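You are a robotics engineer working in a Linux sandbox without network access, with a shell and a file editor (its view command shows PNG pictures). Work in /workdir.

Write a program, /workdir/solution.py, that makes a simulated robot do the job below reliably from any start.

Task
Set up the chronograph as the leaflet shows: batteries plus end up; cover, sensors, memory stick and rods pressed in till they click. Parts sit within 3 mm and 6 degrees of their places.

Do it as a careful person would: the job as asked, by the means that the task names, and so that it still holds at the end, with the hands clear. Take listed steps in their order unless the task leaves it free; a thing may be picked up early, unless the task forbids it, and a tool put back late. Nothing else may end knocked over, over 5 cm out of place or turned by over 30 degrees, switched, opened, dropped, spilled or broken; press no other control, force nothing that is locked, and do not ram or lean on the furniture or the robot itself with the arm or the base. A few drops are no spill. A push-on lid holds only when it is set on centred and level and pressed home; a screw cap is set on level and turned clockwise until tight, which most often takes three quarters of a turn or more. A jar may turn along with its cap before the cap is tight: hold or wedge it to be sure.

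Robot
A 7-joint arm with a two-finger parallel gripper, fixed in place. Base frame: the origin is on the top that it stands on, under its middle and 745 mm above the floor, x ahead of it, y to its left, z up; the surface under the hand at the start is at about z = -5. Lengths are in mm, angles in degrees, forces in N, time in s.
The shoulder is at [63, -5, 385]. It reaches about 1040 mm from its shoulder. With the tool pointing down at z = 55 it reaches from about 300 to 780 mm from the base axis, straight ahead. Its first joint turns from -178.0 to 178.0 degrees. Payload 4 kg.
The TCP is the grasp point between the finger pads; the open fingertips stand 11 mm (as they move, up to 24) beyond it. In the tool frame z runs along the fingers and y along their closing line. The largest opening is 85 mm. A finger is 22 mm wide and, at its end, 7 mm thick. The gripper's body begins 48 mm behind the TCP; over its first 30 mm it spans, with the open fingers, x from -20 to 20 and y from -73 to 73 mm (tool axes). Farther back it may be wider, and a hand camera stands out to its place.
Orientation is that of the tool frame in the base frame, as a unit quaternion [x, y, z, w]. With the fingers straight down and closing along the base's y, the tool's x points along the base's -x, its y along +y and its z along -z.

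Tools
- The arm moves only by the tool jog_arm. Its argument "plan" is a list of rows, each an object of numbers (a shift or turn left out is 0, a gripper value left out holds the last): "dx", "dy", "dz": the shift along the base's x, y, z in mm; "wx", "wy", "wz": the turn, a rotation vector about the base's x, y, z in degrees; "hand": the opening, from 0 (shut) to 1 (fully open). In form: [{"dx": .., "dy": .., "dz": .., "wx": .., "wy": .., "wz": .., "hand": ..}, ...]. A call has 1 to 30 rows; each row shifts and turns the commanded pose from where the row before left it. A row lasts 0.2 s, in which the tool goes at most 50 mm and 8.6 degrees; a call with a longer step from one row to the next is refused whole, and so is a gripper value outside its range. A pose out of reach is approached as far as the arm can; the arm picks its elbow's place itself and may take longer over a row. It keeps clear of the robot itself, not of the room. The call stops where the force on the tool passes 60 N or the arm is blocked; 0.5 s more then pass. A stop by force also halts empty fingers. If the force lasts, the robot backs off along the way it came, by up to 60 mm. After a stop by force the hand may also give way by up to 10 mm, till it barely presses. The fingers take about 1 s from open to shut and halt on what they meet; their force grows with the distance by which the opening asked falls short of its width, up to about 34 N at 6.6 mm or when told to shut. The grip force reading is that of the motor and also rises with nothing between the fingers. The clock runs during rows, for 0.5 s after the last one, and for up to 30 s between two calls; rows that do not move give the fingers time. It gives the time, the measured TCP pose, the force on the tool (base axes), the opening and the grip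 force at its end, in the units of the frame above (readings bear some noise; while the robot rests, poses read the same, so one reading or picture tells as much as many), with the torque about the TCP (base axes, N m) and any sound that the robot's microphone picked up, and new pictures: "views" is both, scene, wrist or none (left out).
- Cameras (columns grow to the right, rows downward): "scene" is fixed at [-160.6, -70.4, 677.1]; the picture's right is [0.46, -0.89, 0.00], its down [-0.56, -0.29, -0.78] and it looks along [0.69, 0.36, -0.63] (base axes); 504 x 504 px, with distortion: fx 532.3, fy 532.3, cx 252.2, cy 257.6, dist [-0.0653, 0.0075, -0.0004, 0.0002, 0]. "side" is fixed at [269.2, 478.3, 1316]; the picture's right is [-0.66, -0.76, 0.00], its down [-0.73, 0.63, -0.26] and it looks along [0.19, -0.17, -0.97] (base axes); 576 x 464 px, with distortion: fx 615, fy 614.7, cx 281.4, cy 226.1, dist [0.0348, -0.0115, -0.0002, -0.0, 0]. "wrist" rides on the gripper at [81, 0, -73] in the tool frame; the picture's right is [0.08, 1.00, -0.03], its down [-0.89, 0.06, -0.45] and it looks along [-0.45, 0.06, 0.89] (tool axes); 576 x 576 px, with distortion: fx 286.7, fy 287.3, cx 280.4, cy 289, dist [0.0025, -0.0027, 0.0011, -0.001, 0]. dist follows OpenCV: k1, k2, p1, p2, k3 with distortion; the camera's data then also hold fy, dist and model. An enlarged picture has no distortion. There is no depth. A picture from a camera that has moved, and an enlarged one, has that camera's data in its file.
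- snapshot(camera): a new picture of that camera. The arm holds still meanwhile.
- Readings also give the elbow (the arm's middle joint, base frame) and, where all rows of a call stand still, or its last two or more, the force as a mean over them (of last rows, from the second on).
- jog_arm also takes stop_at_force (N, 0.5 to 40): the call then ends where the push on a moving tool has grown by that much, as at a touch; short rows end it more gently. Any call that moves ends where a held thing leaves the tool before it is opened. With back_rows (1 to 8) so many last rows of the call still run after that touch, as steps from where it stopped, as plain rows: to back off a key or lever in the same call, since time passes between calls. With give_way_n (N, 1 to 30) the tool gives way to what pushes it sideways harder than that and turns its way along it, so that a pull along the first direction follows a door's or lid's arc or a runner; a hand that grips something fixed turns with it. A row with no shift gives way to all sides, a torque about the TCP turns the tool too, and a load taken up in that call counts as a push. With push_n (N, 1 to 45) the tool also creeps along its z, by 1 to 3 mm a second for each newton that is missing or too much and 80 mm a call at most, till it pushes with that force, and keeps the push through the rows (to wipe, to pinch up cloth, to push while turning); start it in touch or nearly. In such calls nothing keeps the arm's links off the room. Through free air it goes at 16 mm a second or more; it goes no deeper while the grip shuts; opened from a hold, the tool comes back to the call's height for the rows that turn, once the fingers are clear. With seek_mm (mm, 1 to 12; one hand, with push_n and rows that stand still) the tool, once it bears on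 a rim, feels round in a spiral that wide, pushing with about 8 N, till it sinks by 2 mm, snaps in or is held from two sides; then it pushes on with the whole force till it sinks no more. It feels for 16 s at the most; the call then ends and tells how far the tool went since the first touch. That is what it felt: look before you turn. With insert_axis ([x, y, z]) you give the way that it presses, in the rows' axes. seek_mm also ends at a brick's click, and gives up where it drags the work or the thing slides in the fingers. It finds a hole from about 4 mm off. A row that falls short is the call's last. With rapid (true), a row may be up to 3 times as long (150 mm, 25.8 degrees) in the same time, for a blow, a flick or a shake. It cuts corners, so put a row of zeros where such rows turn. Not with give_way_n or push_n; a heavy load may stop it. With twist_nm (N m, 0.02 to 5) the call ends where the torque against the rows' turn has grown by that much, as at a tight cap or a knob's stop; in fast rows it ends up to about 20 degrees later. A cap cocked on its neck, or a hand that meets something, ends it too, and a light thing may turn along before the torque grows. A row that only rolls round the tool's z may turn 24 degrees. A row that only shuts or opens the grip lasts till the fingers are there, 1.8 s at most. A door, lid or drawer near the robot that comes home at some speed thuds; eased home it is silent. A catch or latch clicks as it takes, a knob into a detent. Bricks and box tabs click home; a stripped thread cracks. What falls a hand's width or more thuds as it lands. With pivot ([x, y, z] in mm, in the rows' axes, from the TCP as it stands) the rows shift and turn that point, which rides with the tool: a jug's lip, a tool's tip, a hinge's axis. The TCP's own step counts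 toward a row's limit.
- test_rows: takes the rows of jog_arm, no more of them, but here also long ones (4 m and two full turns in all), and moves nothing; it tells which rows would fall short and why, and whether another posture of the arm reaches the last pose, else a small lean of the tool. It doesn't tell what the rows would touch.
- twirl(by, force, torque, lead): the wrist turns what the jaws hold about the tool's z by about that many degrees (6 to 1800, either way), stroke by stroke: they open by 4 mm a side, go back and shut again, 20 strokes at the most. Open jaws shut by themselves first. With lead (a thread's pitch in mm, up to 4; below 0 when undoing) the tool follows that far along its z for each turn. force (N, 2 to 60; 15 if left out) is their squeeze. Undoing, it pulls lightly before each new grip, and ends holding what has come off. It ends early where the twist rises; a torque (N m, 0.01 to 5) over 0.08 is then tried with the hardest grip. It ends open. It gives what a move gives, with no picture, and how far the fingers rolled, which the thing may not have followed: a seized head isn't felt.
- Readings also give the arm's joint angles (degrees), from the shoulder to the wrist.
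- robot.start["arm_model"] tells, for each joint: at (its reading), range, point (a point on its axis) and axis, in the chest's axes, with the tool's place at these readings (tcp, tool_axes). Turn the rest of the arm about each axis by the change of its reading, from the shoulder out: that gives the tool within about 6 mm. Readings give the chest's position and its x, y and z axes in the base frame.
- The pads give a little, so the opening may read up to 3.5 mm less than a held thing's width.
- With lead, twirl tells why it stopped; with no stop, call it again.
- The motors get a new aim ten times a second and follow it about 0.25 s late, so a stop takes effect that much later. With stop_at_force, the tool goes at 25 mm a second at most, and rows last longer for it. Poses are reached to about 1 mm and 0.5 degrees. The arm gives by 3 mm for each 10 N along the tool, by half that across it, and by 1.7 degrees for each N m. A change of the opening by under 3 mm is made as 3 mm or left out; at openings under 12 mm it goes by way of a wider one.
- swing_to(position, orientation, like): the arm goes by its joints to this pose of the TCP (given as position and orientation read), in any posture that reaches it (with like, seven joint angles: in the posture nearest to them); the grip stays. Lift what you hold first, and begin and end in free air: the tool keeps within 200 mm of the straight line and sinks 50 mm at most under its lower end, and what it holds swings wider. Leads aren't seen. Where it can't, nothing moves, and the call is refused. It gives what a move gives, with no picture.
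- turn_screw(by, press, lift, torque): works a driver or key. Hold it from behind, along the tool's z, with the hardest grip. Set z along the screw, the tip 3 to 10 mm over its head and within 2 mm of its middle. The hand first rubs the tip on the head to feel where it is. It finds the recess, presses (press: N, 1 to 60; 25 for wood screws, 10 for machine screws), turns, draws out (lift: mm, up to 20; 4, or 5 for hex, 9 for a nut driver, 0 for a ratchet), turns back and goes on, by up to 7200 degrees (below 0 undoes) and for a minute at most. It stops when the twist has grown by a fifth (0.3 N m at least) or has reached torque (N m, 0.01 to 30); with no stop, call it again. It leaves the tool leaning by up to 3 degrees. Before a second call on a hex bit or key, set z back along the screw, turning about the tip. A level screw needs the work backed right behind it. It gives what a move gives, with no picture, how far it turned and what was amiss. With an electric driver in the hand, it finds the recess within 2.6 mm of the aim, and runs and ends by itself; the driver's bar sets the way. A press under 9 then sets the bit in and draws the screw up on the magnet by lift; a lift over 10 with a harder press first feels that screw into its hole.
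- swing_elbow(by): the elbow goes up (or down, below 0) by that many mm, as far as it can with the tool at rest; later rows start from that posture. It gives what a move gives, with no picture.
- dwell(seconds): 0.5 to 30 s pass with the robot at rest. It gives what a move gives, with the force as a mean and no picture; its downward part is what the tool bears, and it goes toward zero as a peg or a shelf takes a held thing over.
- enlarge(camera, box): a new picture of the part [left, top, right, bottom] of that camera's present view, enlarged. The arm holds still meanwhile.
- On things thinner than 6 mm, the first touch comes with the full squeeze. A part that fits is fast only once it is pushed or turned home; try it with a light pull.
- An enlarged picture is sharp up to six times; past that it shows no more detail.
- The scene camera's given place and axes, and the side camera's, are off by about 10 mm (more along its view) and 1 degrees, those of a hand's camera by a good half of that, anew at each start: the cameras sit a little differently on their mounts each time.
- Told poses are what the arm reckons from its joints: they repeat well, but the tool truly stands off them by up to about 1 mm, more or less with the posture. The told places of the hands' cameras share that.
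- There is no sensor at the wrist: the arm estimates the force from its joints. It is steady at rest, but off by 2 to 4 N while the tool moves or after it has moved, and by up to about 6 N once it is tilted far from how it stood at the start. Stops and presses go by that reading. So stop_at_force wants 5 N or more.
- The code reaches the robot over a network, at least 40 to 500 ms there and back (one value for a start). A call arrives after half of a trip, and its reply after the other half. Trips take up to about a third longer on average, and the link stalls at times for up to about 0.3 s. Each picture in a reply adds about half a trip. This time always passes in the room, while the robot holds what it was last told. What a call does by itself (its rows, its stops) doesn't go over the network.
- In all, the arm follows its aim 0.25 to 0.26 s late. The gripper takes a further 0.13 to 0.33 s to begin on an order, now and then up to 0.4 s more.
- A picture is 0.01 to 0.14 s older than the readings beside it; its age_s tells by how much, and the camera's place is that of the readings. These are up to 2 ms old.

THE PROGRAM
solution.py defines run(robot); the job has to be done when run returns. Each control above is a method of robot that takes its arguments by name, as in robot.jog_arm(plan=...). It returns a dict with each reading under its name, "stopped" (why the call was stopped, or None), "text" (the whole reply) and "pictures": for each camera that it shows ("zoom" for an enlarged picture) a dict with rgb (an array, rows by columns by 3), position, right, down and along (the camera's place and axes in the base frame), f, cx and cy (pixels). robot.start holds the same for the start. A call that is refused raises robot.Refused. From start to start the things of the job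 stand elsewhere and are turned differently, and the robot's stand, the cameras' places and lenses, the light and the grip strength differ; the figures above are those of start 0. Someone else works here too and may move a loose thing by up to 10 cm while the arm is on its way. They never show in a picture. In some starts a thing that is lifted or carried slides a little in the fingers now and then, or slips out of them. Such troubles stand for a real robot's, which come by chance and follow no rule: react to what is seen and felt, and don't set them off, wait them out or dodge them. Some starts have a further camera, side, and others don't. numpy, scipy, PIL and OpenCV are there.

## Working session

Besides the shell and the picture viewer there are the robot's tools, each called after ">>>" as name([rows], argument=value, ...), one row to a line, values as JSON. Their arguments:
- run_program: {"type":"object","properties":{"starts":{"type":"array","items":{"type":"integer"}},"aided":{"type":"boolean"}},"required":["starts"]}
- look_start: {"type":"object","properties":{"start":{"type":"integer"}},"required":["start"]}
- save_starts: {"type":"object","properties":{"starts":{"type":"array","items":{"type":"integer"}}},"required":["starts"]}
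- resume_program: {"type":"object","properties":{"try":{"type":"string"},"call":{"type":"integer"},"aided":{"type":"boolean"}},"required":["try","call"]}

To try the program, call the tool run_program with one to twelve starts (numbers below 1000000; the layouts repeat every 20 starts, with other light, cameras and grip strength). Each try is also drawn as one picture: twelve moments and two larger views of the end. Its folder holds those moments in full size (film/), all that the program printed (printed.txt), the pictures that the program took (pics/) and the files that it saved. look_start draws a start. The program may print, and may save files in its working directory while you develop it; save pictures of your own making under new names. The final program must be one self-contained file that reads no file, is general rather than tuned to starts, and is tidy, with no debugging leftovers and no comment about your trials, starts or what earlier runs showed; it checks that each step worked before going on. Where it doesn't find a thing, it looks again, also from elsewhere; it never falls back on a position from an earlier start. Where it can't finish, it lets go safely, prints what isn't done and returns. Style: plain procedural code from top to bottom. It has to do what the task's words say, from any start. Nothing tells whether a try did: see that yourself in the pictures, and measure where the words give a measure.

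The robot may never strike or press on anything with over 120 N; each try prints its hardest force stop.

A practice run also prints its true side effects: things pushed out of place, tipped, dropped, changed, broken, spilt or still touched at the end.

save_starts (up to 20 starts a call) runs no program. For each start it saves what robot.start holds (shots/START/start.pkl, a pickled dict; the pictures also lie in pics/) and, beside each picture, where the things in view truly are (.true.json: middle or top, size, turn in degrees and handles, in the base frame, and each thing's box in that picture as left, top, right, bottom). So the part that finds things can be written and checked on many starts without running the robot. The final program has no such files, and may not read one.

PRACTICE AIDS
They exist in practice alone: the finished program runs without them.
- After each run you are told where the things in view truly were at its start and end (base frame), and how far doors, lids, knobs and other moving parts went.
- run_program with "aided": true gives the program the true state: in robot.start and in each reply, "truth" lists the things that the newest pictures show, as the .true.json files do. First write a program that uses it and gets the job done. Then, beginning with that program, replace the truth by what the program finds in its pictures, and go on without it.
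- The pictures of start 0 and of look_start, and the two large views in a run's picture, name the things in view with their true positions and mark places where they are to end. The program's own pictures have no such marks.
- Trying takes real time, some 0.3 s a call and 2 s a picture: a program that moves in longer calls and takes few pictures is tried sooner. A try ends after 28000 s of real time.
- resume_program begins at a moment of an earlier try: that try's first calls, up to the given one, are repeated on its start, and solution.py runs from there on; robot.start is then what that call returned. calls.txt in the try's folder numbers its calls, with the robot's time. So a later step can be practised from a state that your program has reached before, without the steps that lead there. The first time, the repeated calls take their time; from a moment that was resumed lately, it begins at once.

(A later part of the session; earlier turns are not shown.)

View /tmp/m.jpg

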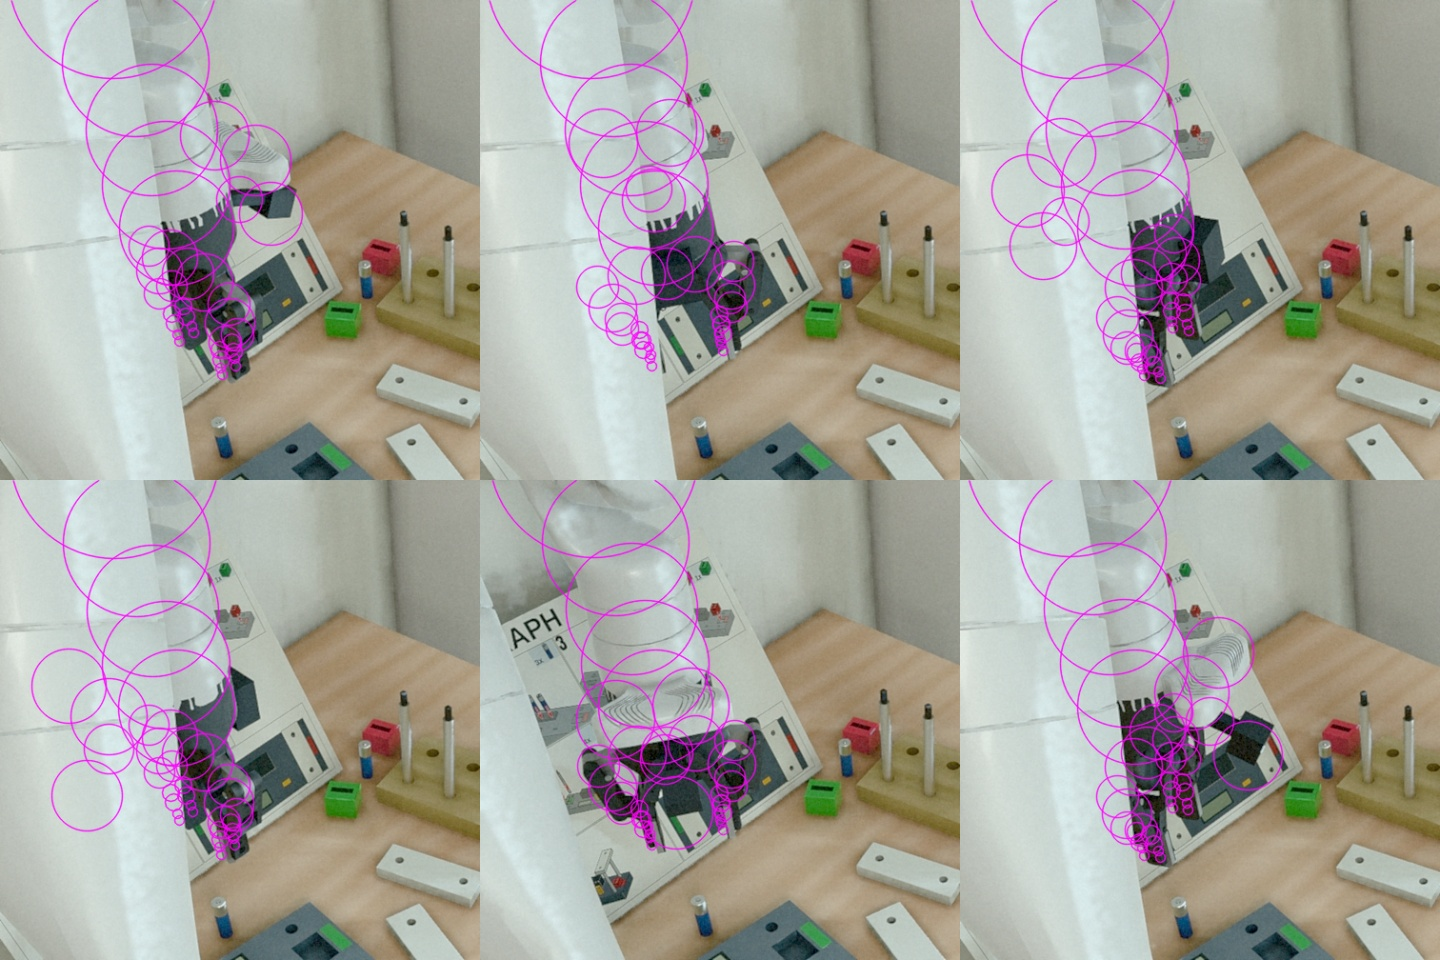

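```bash
cd /workdir && wc -l src/*.py && cat src/a_core.py && cat build.py rep.py
```

```text
  158 src/a_core.py
  248 src/b_arm.py
  311 src/c_fit.py
  259 src/d_find.py
  106 src/e_work.py
  328 src/f_job.py
 1410 total
"""Sets up the chronograph: batteries, cover, sensors, memory stick, rods, light screens.

Poses are 4x4 matrices in the base frame (mm, degrees). A thing's frame lies at its middle.
The kit's measures are nominal ones; its true scale is measured on the chronograph base.
"""
import cv2
import numpy as np
from scipy.optimize import least_squares
from scipy.spatial import ConvexHull
from scipy.spatial.transform import Rotation

# ---------------------------------------------------------------- the kit and the robot

SIZE = {
    "base": (300, 110, 36), "block": (110, 220, 24), "leaflet": (404, 315, 2),
    "battery": (14, 14, 50), "cover": (97, 35, 31), "green sensor": (30, 36, 30),
    "red sensor": (30, 36, 30), "stick": (18, 9, 46), "rod": (12, 12, 146), "screen": (40, 112, 14),
}
# For each part, in the leaflet's order: its seats on the base; the height over the table of its foot when seated,
# of the rim that it enters and of what it passes over; the height of the fingertips on it; whether it clicks.
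STEPS = {
    "battery": {"seats": [(-30, 22), (0, 22), (30, 22)], "foot": 12, "rim": 41, "over": 41, "hold": 34, "clicks": 0},
    "cover": {"seats": [(0, 22)], "foot": 36, "rim": 41, "over": 62, "hold": 10, "clicks": 1},
    "green sensor": {"seats": [(-115, 0)], "foot": 22, "rim": 36, "over": 36, "hold": 17, "clicks": 1},
    "red sensor": {"seats": [(115, 0)], "foot": 22, "rim": 36, "over": 36, "hold": 17, "clicks": 1},
    "stick": {"seats": [(55, -30)], "foot": 24, "rim": 36, "over": 36, "hold": 24, "clicks": 1},
    "rod": {"seats": [(x, y) for x in (-115, 115) for y in (-38, 38)],
            "foot": 12, "rim": 36, "over": 36, "hold": 96, "clicks": 1},
    "screen": {"seats": [(-115, 0), (115, 0)], "foot": 140, "rim": 157, "over": 158, "hold": 2, "clicks": 0},
}
# What stands in the parts block: x, y, and how deep.
IN_BLOCK = [("stick", 27.5, -82.5, 12)] + [("rod", -27.5, y, 20) for y in (-82.5, -27.5, 27.5, 82.5)]
ROUND = ("battery", "rod")

SHOULDER = np.array([60.0, 0.0, 384.7])
UPPER_ARM, FOREARM, HAND = 420.8, 314.4, 309.5
JOINT_LOW = np.array([-168, -40, -168, 14, -165, -112, -162])
JOINT_HIGH = np.array([168, 120, 168, 142, 165, 112, 162])
STIFFNESS = 2.6  # of the arm along the tool, N per mm; twice that across it
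POLE = np.array([-45.0, 170.0])
STAND = [  # middle and size of the robot's plate, foot and column
    ((15, 43.5, 88), (210, 345, 28)), ((0, 0, 38), (226, 130, 76)), ((0, 0, 38), (130, 226, 76)),
    ((0, 0, 38), (185, 185, 76)), ((60, 0, 270), (96, 96, 340)),
]

job = {}  # what is known right now: the robot, its last readings, the camera, the things


# ---------------------------------------------------------------- poses

def shift(x=0.0, y=0.0, z=0.0):
    """A shift; arrays of lengths give an array of poses."""
    pose = np.tile(np.eye(4), np.shape(x + y + z) + (1, 1))
    pose[..., 0, 3], pose[..., 1, 3], pose[..., 2, 3] = x, y, z
    return pose


def turn(axis, degrees):
    """A turn about x, y or z; an array of angles gives an array of poses."""
    angle = np.radians(degrees)
    i, j = {"x": (1, 2), "y": (2, 0), "z": (0, 1)}[axis]
    pose = np.tile(np.eye(4), np.shape(angle) + (1, 1))
    pose[..., i, i] = pose[..., j, j] = np.cos(angle)
    pose[..., j, i] = np.sin(angle)
    pose[..., i, j] = -np.sin(angle)
    return pose


def nudge(six):
    """The pose made of a shift and a rotation vector."""
    pose = shift(*six[:3])
    pose[:3, :3] = cv2.Rodrigues(np.radians(np.asarray(six[3:6], float)))[0]
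    return pose


def gap(a, b):
    """The shift and the rotation vector, in base axes, that lead from pose a to pose b."""
    rotation = Rotation.from_matrix(b[:3, :3] @ a[:3, :3].T)
    return np.r_[b[:3, 3] - a[:3, 3], rotation.as_rotvec(degrees=True)]


def moved(pose, six):
    """The pose shifted, and turned about its own origin, in base axes."""
    return shift(*pose[:3, 3]) @ nudge(six) @ shift(*-pose[:3, 3]) @ pose


def apply(pose, points):
    return np.asarray(points) @ np.swapaxes(pose[..., :3, :3], -1, -2) + pose[..., None, :3, 3]


def length(vectors):
    return np.linalg.norm(vectors, axis=-1)


def unit(vectors):
    return vectors / np.maximum(length(vectors), 1e-9)[..., None]


def sin(degrees):
    return np.sin(np.radians(degrees))


def cos(degrees):
    return np.cos(np.radians(degrees))


def bearing(vector):
    return np.degrees(np.arctan2(vector[..., 1], vector[..., 0]))


def downward(heading, tilt=0.0):
    """The tool pointing down, its camera toward heading, its fingers swung that way by tilt."""
    return turn("z", heading) @ turn("x", 180) @ turn("y", tilt)


def size_of(kind):
    return np.array(SIZE[kind], float) * job["leaflet scale" if kind == "leaflet" else "scale"]


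def new_thing(kind, pose=None, on=None, depth=0.0):
    """Lists a thing. on is what it stands in, depth how deep; it is lost while its place isn't known."""
    thing = {"kind": kind, "pose": shift() if pose is None else pose, "on": on, "depth": depth, "lost": pose is None}
    job["things"].append(thing)
    return thing


def known():
    """The things that rest at known places."""
    return [thing for thing in job["things"] if not (thing["on"] or thing)["lost"] and thing is not job["held"]]


def riders(thing):
    return [other for other in job["things"] if other["on"] is thing and other is not job["held"]]


def put(thing, pose):
    """Notes a thing's new pose; what stands on it goes along."""
    for rider in riders(thing):
        rider["pose"] = pose @ np.linalg.inv(thing["pose"]) @ rider["pose"]
    thing.update(pose=pose, lost=False)


def claim(kind, pose):
    """Widens the work area, the part of the table that the kit takes up, by a thing."""
    job["ground"] += [apply(pose, [side * size_of(kind)[0] / 2, 0, 0])[0, :2] for side in (-1, 1)]
    job["area"] = ConvexHull(job["ground"]).equations


def outside(points):
    """How far points lie outside the work area."""
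    return np.maximum(0, (points[..., :2] @ job["area"][:, :2].T + job["area"][:, 2]).max(-1))


def grid(*choices):
    """Every combination of the choices, as one array for each."""
    return np.reshape(np.meshgrid(*choices), (len(choices), -1))


import sys,glob,re
src=''.join(open(f).read() for f in sorted(glob.glob('src/*.py')))
src=re.sub(r'(?m)^(\s*)#D ',r'\1',src) if sys.argv[1:] else re.sub(r'(?m)^ *#D .*\n','',src)
open('solution.py','w').write((src+''.join(open(f'dev/{a}.py').read() for a in sys.argv[1:])).rstrip()+'\n')
compile(open('solution.py').read(),'solution.py','exec')
def rep(f,*pairs):
    s=open('/workdir/src/'+f).read()
    for a,b in zip(pairs[::2],pairs[1::2]):
        if isinstance(a,tuple):
            i=s.index(a[0]); j=s.index(a[1],i+1) if a[1] else len(s); s=s[:i]+b+s[j:]
        else:
            assert s.count(a)==1,(f,a,s.count(a)); s=s.replace(a,b)
    open('/workdir/src/'+f,'w').write(s)
```

```bash
cd /workdir && cat src/b_arm.py
```

```text
# ---------------------------------------------------------------- the arm's postures

def upper_arm(q):
    return shift(*SHOULDER) @ turn("z", q[..., 0]) @ turn("y", q[..., 1]) @ shift(0, -11.8, UPPER_ARM)


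def forearm(q):
    return upper_arm(q) @ turn("z", -q[..., 2]) @ turn("y", q[..., 3]) @ shift(0, 12.8, FOREARM)


def tool_at(q):
    return forearm(q) @ turn("z", -q[..., 4]) @ turn("y", q[..., 5]) @ turn("z", 180 - q[..., 6]) @ shift(z=HAND)


def postures(poses):
    """Joint angles (pose, elbow place, wrist side, joint) that reach the poses; NaN where none do."""
    wrist = (poses[:, :3, 3] - HAND * poses[:, :3, 2] - SHOULDER)[:, None]
    roll = np.radians([0, -15, 15, -30, 30, -45, 45, -65, 65])
    q = np.zeros((len(poses), len(roll), 7))
    a, b = 2 * UPPER_ARM * FOREARM, -23.6 * FOREARM * np.sin(roll)
    c = length(wrist) ** 2 - UPPER_ARM ** 2 - FOREARM ** 2 - 303.1 + 302.1 * np.cos(roll)
    with np.errstate(invalid="ignore"):
        bend = np.arctan2(b, a) + np.arccos(c / np.hypot(a, b))
        ahead = FOREARM * np.sin(bend) * np.cos(roll) - 12.8 * np.sin(roll)
        aside = FOREARM * np.sin(bend) * np.sin(roll) + 12.8 * np.cos(roll) - 11.8
        out = np.sqrt(length(wrist[..., :2]) ** 2 - aside ** 2)
    q[..., 0] = bearing(wrist) - np.degrees(np.arctan2(aside, out))
    q[..., 1] = np.degrees(np.arctan2(out, wrist[..., 2]) - np.arctan2(ahead, UPPER_ARM + FOREARM * np.cos(bend)))
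    q[..., 2], q[..., 3] = -np.degrees(roll), np.degrees(bend)
    m = np.swapaxes(forearm(q)[..., :3, :3], -1, -2) @ (poses @ turn("z", 180))[:, None, :3, :3]
    q[..., 4] = -bearing(m[..., 2])
    q[..., 5] = np.degrees(np.arccos(np.clip(m[..., 2, 2], -1, 1)))
    q[..., 6] = -np.degrees(np.arctan2(m[..., 2, 1], -m[..., 2, 0]))
    flipped = q * [1, 1, 1, 1, 1, -1, 1] + [0, 0, 0, 0, 180, 0, 180]
    return (np.stack([q, flipped], axis=2) + 180) % 360 - 180


def pole_gap(q):
    """How far the arm's links stay off the camera pole."""
    elbow, wrist = upper_arm(q)[..., :2, 3], forearm(q)[..., :2, 3]
    points = [a + share * (elbow - a) for a in (SHOULDER[:2], wrist) for share in (0, 0.25, 0.5, 0.75, 1)]
    return length(np.array(points) - POLE).min(0) - 90


def awkwardness(q):
    """A cost that grows near the joints' ends, the pole and singular postures; infinite beyond them."""
    margin, pole = np.minimum(q - JOINT_LOW, JOINT_HIGH - q), pole_gap(q)
    cost = ((np.maximum(0, 1 - margin / [20, 20, 20, 8, 20, 15, 20]) ** 2).sum(-1)
            + ((q / [400, 400, 70, 1000, 130, 300, 260]) ** 2).sum(-1) + 2 * np.maximum(0, 1 - pole / 30) ** 2
            + 3 * np.exp(-(q[..., 5] / 18) ** 2) * np.sin(np.radians(q[..., 4])) ** 2)
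    return np.where((margin.min(-1) > 0) & (pole > 0), cost, np.inf)


def best_postures(ways):
    """For ways (way, step, 4, 4): the cost of the best posture that follows each, and its joints at step 0."""
    first = last = postures(ways[:, 0])
    cost = awkwardness(first)
    for step in range(1, ways.shape[1]):
        q = postures(ways[:, step])
        q = np.where((length(q - last) < length(q[:, :, ::-1] - last))[..., None], q, q[:, :, ::-1])
        cost = np.maximum(cost, awkwardness(q) + np.nan_to_num(length(q - last) / 70) ** 2)
        last = q
    cost, each = cost.reshape(len(ways), -1), np.arange(len(ways))
    best = cost.argmin(1)
    return cost[each, best], first.reshape(len(ways), -1, 7)[each, best]


# ---------------------------------------------------------------- keeping clear

def fingertip(opening):
    """How far the fingertips stand beyond the TCP."""
    return 11 + 0.935 * (np.sqrt(57.1 ** 2 - (opening / 2 - 4.9) ** 2) - 43)


def hand_balls(opening):
    """Balls (x, y, z, radius) in the tool frame that fill the hand, its camera and the wrist."""
    half, tip = opening / 2, fingertip(opening)
    side = [(x, half + 4, tip - back, 4.5) for x in (-7, 7) for back in (4, 12)]
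    side += [(x, half + out, tip - back, radius) for x in (-6, 6)
             for out, back, radius in ((7, 22, 7.5), (7, 33, 7.5), (18, 48, 13))]
    side += [(0, 28 + 0.72 * half, tip - 66, 19), (0, 48 + 0.15 * half, -68, 16), (0, 22, -72, 22), (62, 25, -152, 26)]
    middle = [(0, 0, -68, 20), (0, 0, -112, 43), (0, 0, -150, 46), (0, 0, -195, 45), (0, 0, -245, 48),
              (0, 0, -305, 64), (84, 0, -80, 26), (58, 0, -108, 18)]
    return np.vstack([side, np.array(side) * [1, -1, 1, 1], middle])


def part_balls(kind):
    """Balls that fill a part, in its own frame."""
    size = size_of(kind)
    radius = size.min() / 2
    spread = [np.linspace(radius - s / 2, s / 2 - radius, int(np.ceil(s / max(2 * radius, 20)))) for s in size]
    middles = grid(*spread).T
    return np.c_[middles, np.full(len(middles), 1.2 * radius)]


def moving_balls():
    """The balls of the hand as it is, and of what it holds."""
    balls = [hand_balls(job["opening"])]
    if job["held"]:
        load = part_balls(job["held"]["kind"])
        balls.append(np.c_[apply(job["in hand"], load[:, :3]), load[:, 3]])
    return np.vstack(balls)


def clearance(poses, balls, without=()):
    """For each pose: how far the balls stay off everything, and how far off what is easily upset."""
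    points, radii = apply(poses, balls[:, :3]), balls[:, 3]
    firm = points[..., 2] - job["table"]
    walls = np.maximum(135 - outside(points), 550 - length(points[..., :2] - SHOULDER[:2]))
    touchy = np.minimum(walls, length(points[..., :2] - POLE) - 36)
    boxes = [(shift(*middle), np.array(size), 3) for middle, size in STAND]
    for thing in known():
        kind = thing["kind"]
        if kind == "leaflet":
            boxes.append((thing["pose"] @ shift(z=-100), size_of(kind) + [0, 0, 200], 6))
        elif not any(thing is other for other in without):
            boxes.append((thing["pose"], size_of(kind), 0 if kind in ("base", "block") else 1.5))
    for pose, size, pad in boxes:
        beyond = np.abs((points - pose[:3, 3]) @ pose[:3, :3]) - size / 2
        distance = length(np.maximum(beyond, 0)) + np.minimum(beyond.max(-1), 0) - pad
        if pad:
            touchy = np.minimum(touchy, distance)
        else:
            firm = np.minimum(firm, distance)
    return (np.minimum(firm, touchy) - radii).min(-1), (touchy - radii).min(-1)


def way_costs(ways, balls, without=(), margin=0.8):
    """The cost of each way (way, step, 4, 4) for the hand, and the joints to begin it with."""
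    cost, joints = best_postures(ways)
    fine = np.flatnonzero(np.isfinite(cost))
    if len(fine):
        steps = ways[fine]
        between = [share * steps[:, 1:] + (1 - share) * steps[:, :-1] for share in (0.25, 0.5, 0.75)]
        room, easy = clearance(np.concatenate([steps] + between, axis=1), balls, without)
        cost[fine] += np.where(room.min(1) > margin, 3 * np.maximum(0, 1 - easy.min(1) / 16) ** 2, np.inf)
    return cost, joints


# ---------------------------------------------------------------- moving

def note(reply):
    """Keeps the readings of a reply."""
    job["tool"] = shift(*reply["position"])
    job["tool"][:3, :3] = Rotation.from_quat(reply["orientation"]).as_matrix()
    job["joints"] = np.array(reply["joint angles"], float)
    job["force"] = np.array(reply["contact_force"], float)
    job["opening"] = float(np.clip(reply["gripper_width"], 0, 85))
    heard = " ".join(row for row in reply["text"].splitlines() if row.startswith("heard"))
    job["clicks"] += heard.count("snap") + heard.count("click") - heard.count("pop")
    return reply


def jog(steps, **options):
    plan = [dict(zip(("dx", "dy", "dz", "wx", "wy", "wz"), map(float, step))) for step in steps]
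    return note(job["robot"].jog_arm(plan=plan, **options))


def glide(pose, step=20.0, rest=1, **options):
    """Goes straight to a pose, step mm a row. Tells whether it got there unstopped."""
    way = gap(job["tool"], pose)
    count = min(30 - rest, int(max(length(way[:3]) / step, length(way[3:]) / 5)) + 1)
    return not jog([way / count] * count + [np.zeros(6)] * rest, **options)["stopped"]


def set_opening(opening):
    """Sets the fingers. A change too small for the gripper is made by way of a wider opening."""
    detour = [opening + 8] if opening > 0 and 0.8 < abs(opening - job["opening"]) < 3.5 else []
    for width in detour + [opening]:
        note(job["robot"].jog_arm(plan=[{"hand": float(np.clip(width / 85, 0, 1))}]))


def raised(q, by):
    """The posture near q with the tool that much higher, and well within reach."""
    if not by:
        return q
    pose = shift(z=by) @ tool_at(q)
    wrist = pose[:3, 3] - HAND * pose[:3, 2] - SHOULDER
    out = np.clip(length(wrist[:2]), 260 + by / 3, np.sqrt(max(700 ** 2 - wrist[2] ** 2, 1.0)))
    pose[:2, 3] += unit(wrist[:2]) * out - wrist[:2]
    options = postures(pose[None]).reshape(-1, 7)
    costs = np.nan_to_num(length(options - q) / 30) + awkwardness(options)
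    return options[costs.argmin()] if np.isfinite(costs.min()) else q


def swing_room(a, b, balls, ends):
    """How much more room than it needs the hand has on the swing from posture a to b."""
    q = np.linspace(a, b, int(np.abs(b - a).max() / 2) + 8)
    poses = tool_at(q)
    need = np.min([np.minimum(22, room + 0.12 * length(poses[:, :3, 3] - place)) for place, room in ends], axis=0)
    return min((clearance(poses, balls)[0] - need).min(), pole_gap(q).min() - min(0, pole_gap(a) - 1))


def swing(q, pose):
    """Swings to a posture, in pieces that each keep near a straight line."""
    line_of_tool = tool_at(np.linspace(job["joints"], q, 21))[:, :3, 3]
    bulge = line_of_tool - np.linspace(line_of_tool[0], line_of_tool[-1], 21)
    if length(bulge).max() > 130 or line_of_tool[:, 2].min() < line_of_tool[[0, -1], 2].min() - 30:
        half_way = (job["joints"] + q) / 2
        return swing(half_way, tool_at(half_way)) and swing(q, pose)
    try:
        note(job["robot"].swing_to(position=pose[:3, 3].tolist(), like=q.tolist(),
                                   orientation=Rotation.from_matrix(pose[:3, :3]).as_quat().tolist()))
    except job["robot"].Refused:
        return False
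    return length(gap(job["tool"], pose)) < 4


def travel(pose, q):
    """Takes the hand, with what it holds, over everything to a pose. Tells whether it got there."""
    balls = moving_balls()
    ends = [(end[:3, 3], clearance(end, balls)[0] - 2) for end in (tool_at(job["joints"]), pose)]
    heights = (0, 40, 90, 150, 220, 300)
    for first, second in sorted(((a, b) for a in heights for b in heights), key=sum):
        stops = [job["joints"]] + [raised(end, by) for end, by in ((job["joints"], first), (q, second)) if by] + [q]
        if all(swing_room(a, b, balls, ends) > 0 for a, b in zip(stops, stops[1:])):
            return all(swing(stop, tool_at(stop)) for stop in stops[1:-1]) and swing(q, pose)
    return False


def go_to_one(poses, extra=0.0):
    """Travels to the handiest of some poses in free air; extra is a further cost of each."""
    cost, joints = way_costs(poses[:, None], moving_balls(), margin=25)
    return first_reached(poses, cost + extra, joints) is not None


def first_reached(poses, cost, joints):
    """Tries the cheapest poses in turn, and gives the index of the one that the hand got to."""
    cost = cost + np.nan_to_num(np.abs(joints - job["joints"]).max(-1)) / 400
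    for index in np.argsort(cost)[:6]:
        if np.isfinite(cost[index]) and not dropped() and travel(poses[index], joints[index]):
            return index
    return None


def dropped():
    """Whether the part that should be in the hand has left it."""
    return job["held"] is not None and job["opening"] < size_of(job["held"]["kind"]).min() - 3


def viewing(point, heading, tilt, distance):
    """Tool poses from which the camera looks straight at a point."""
    poses = downward(heading, tilt)
    eye = poses @ job["mount"]
    poses[..., :3, 3] = point - eye[..., :3, 3] - np.asarray(distance)[..., None] * eye[..., :3, 2]
    return poses
```

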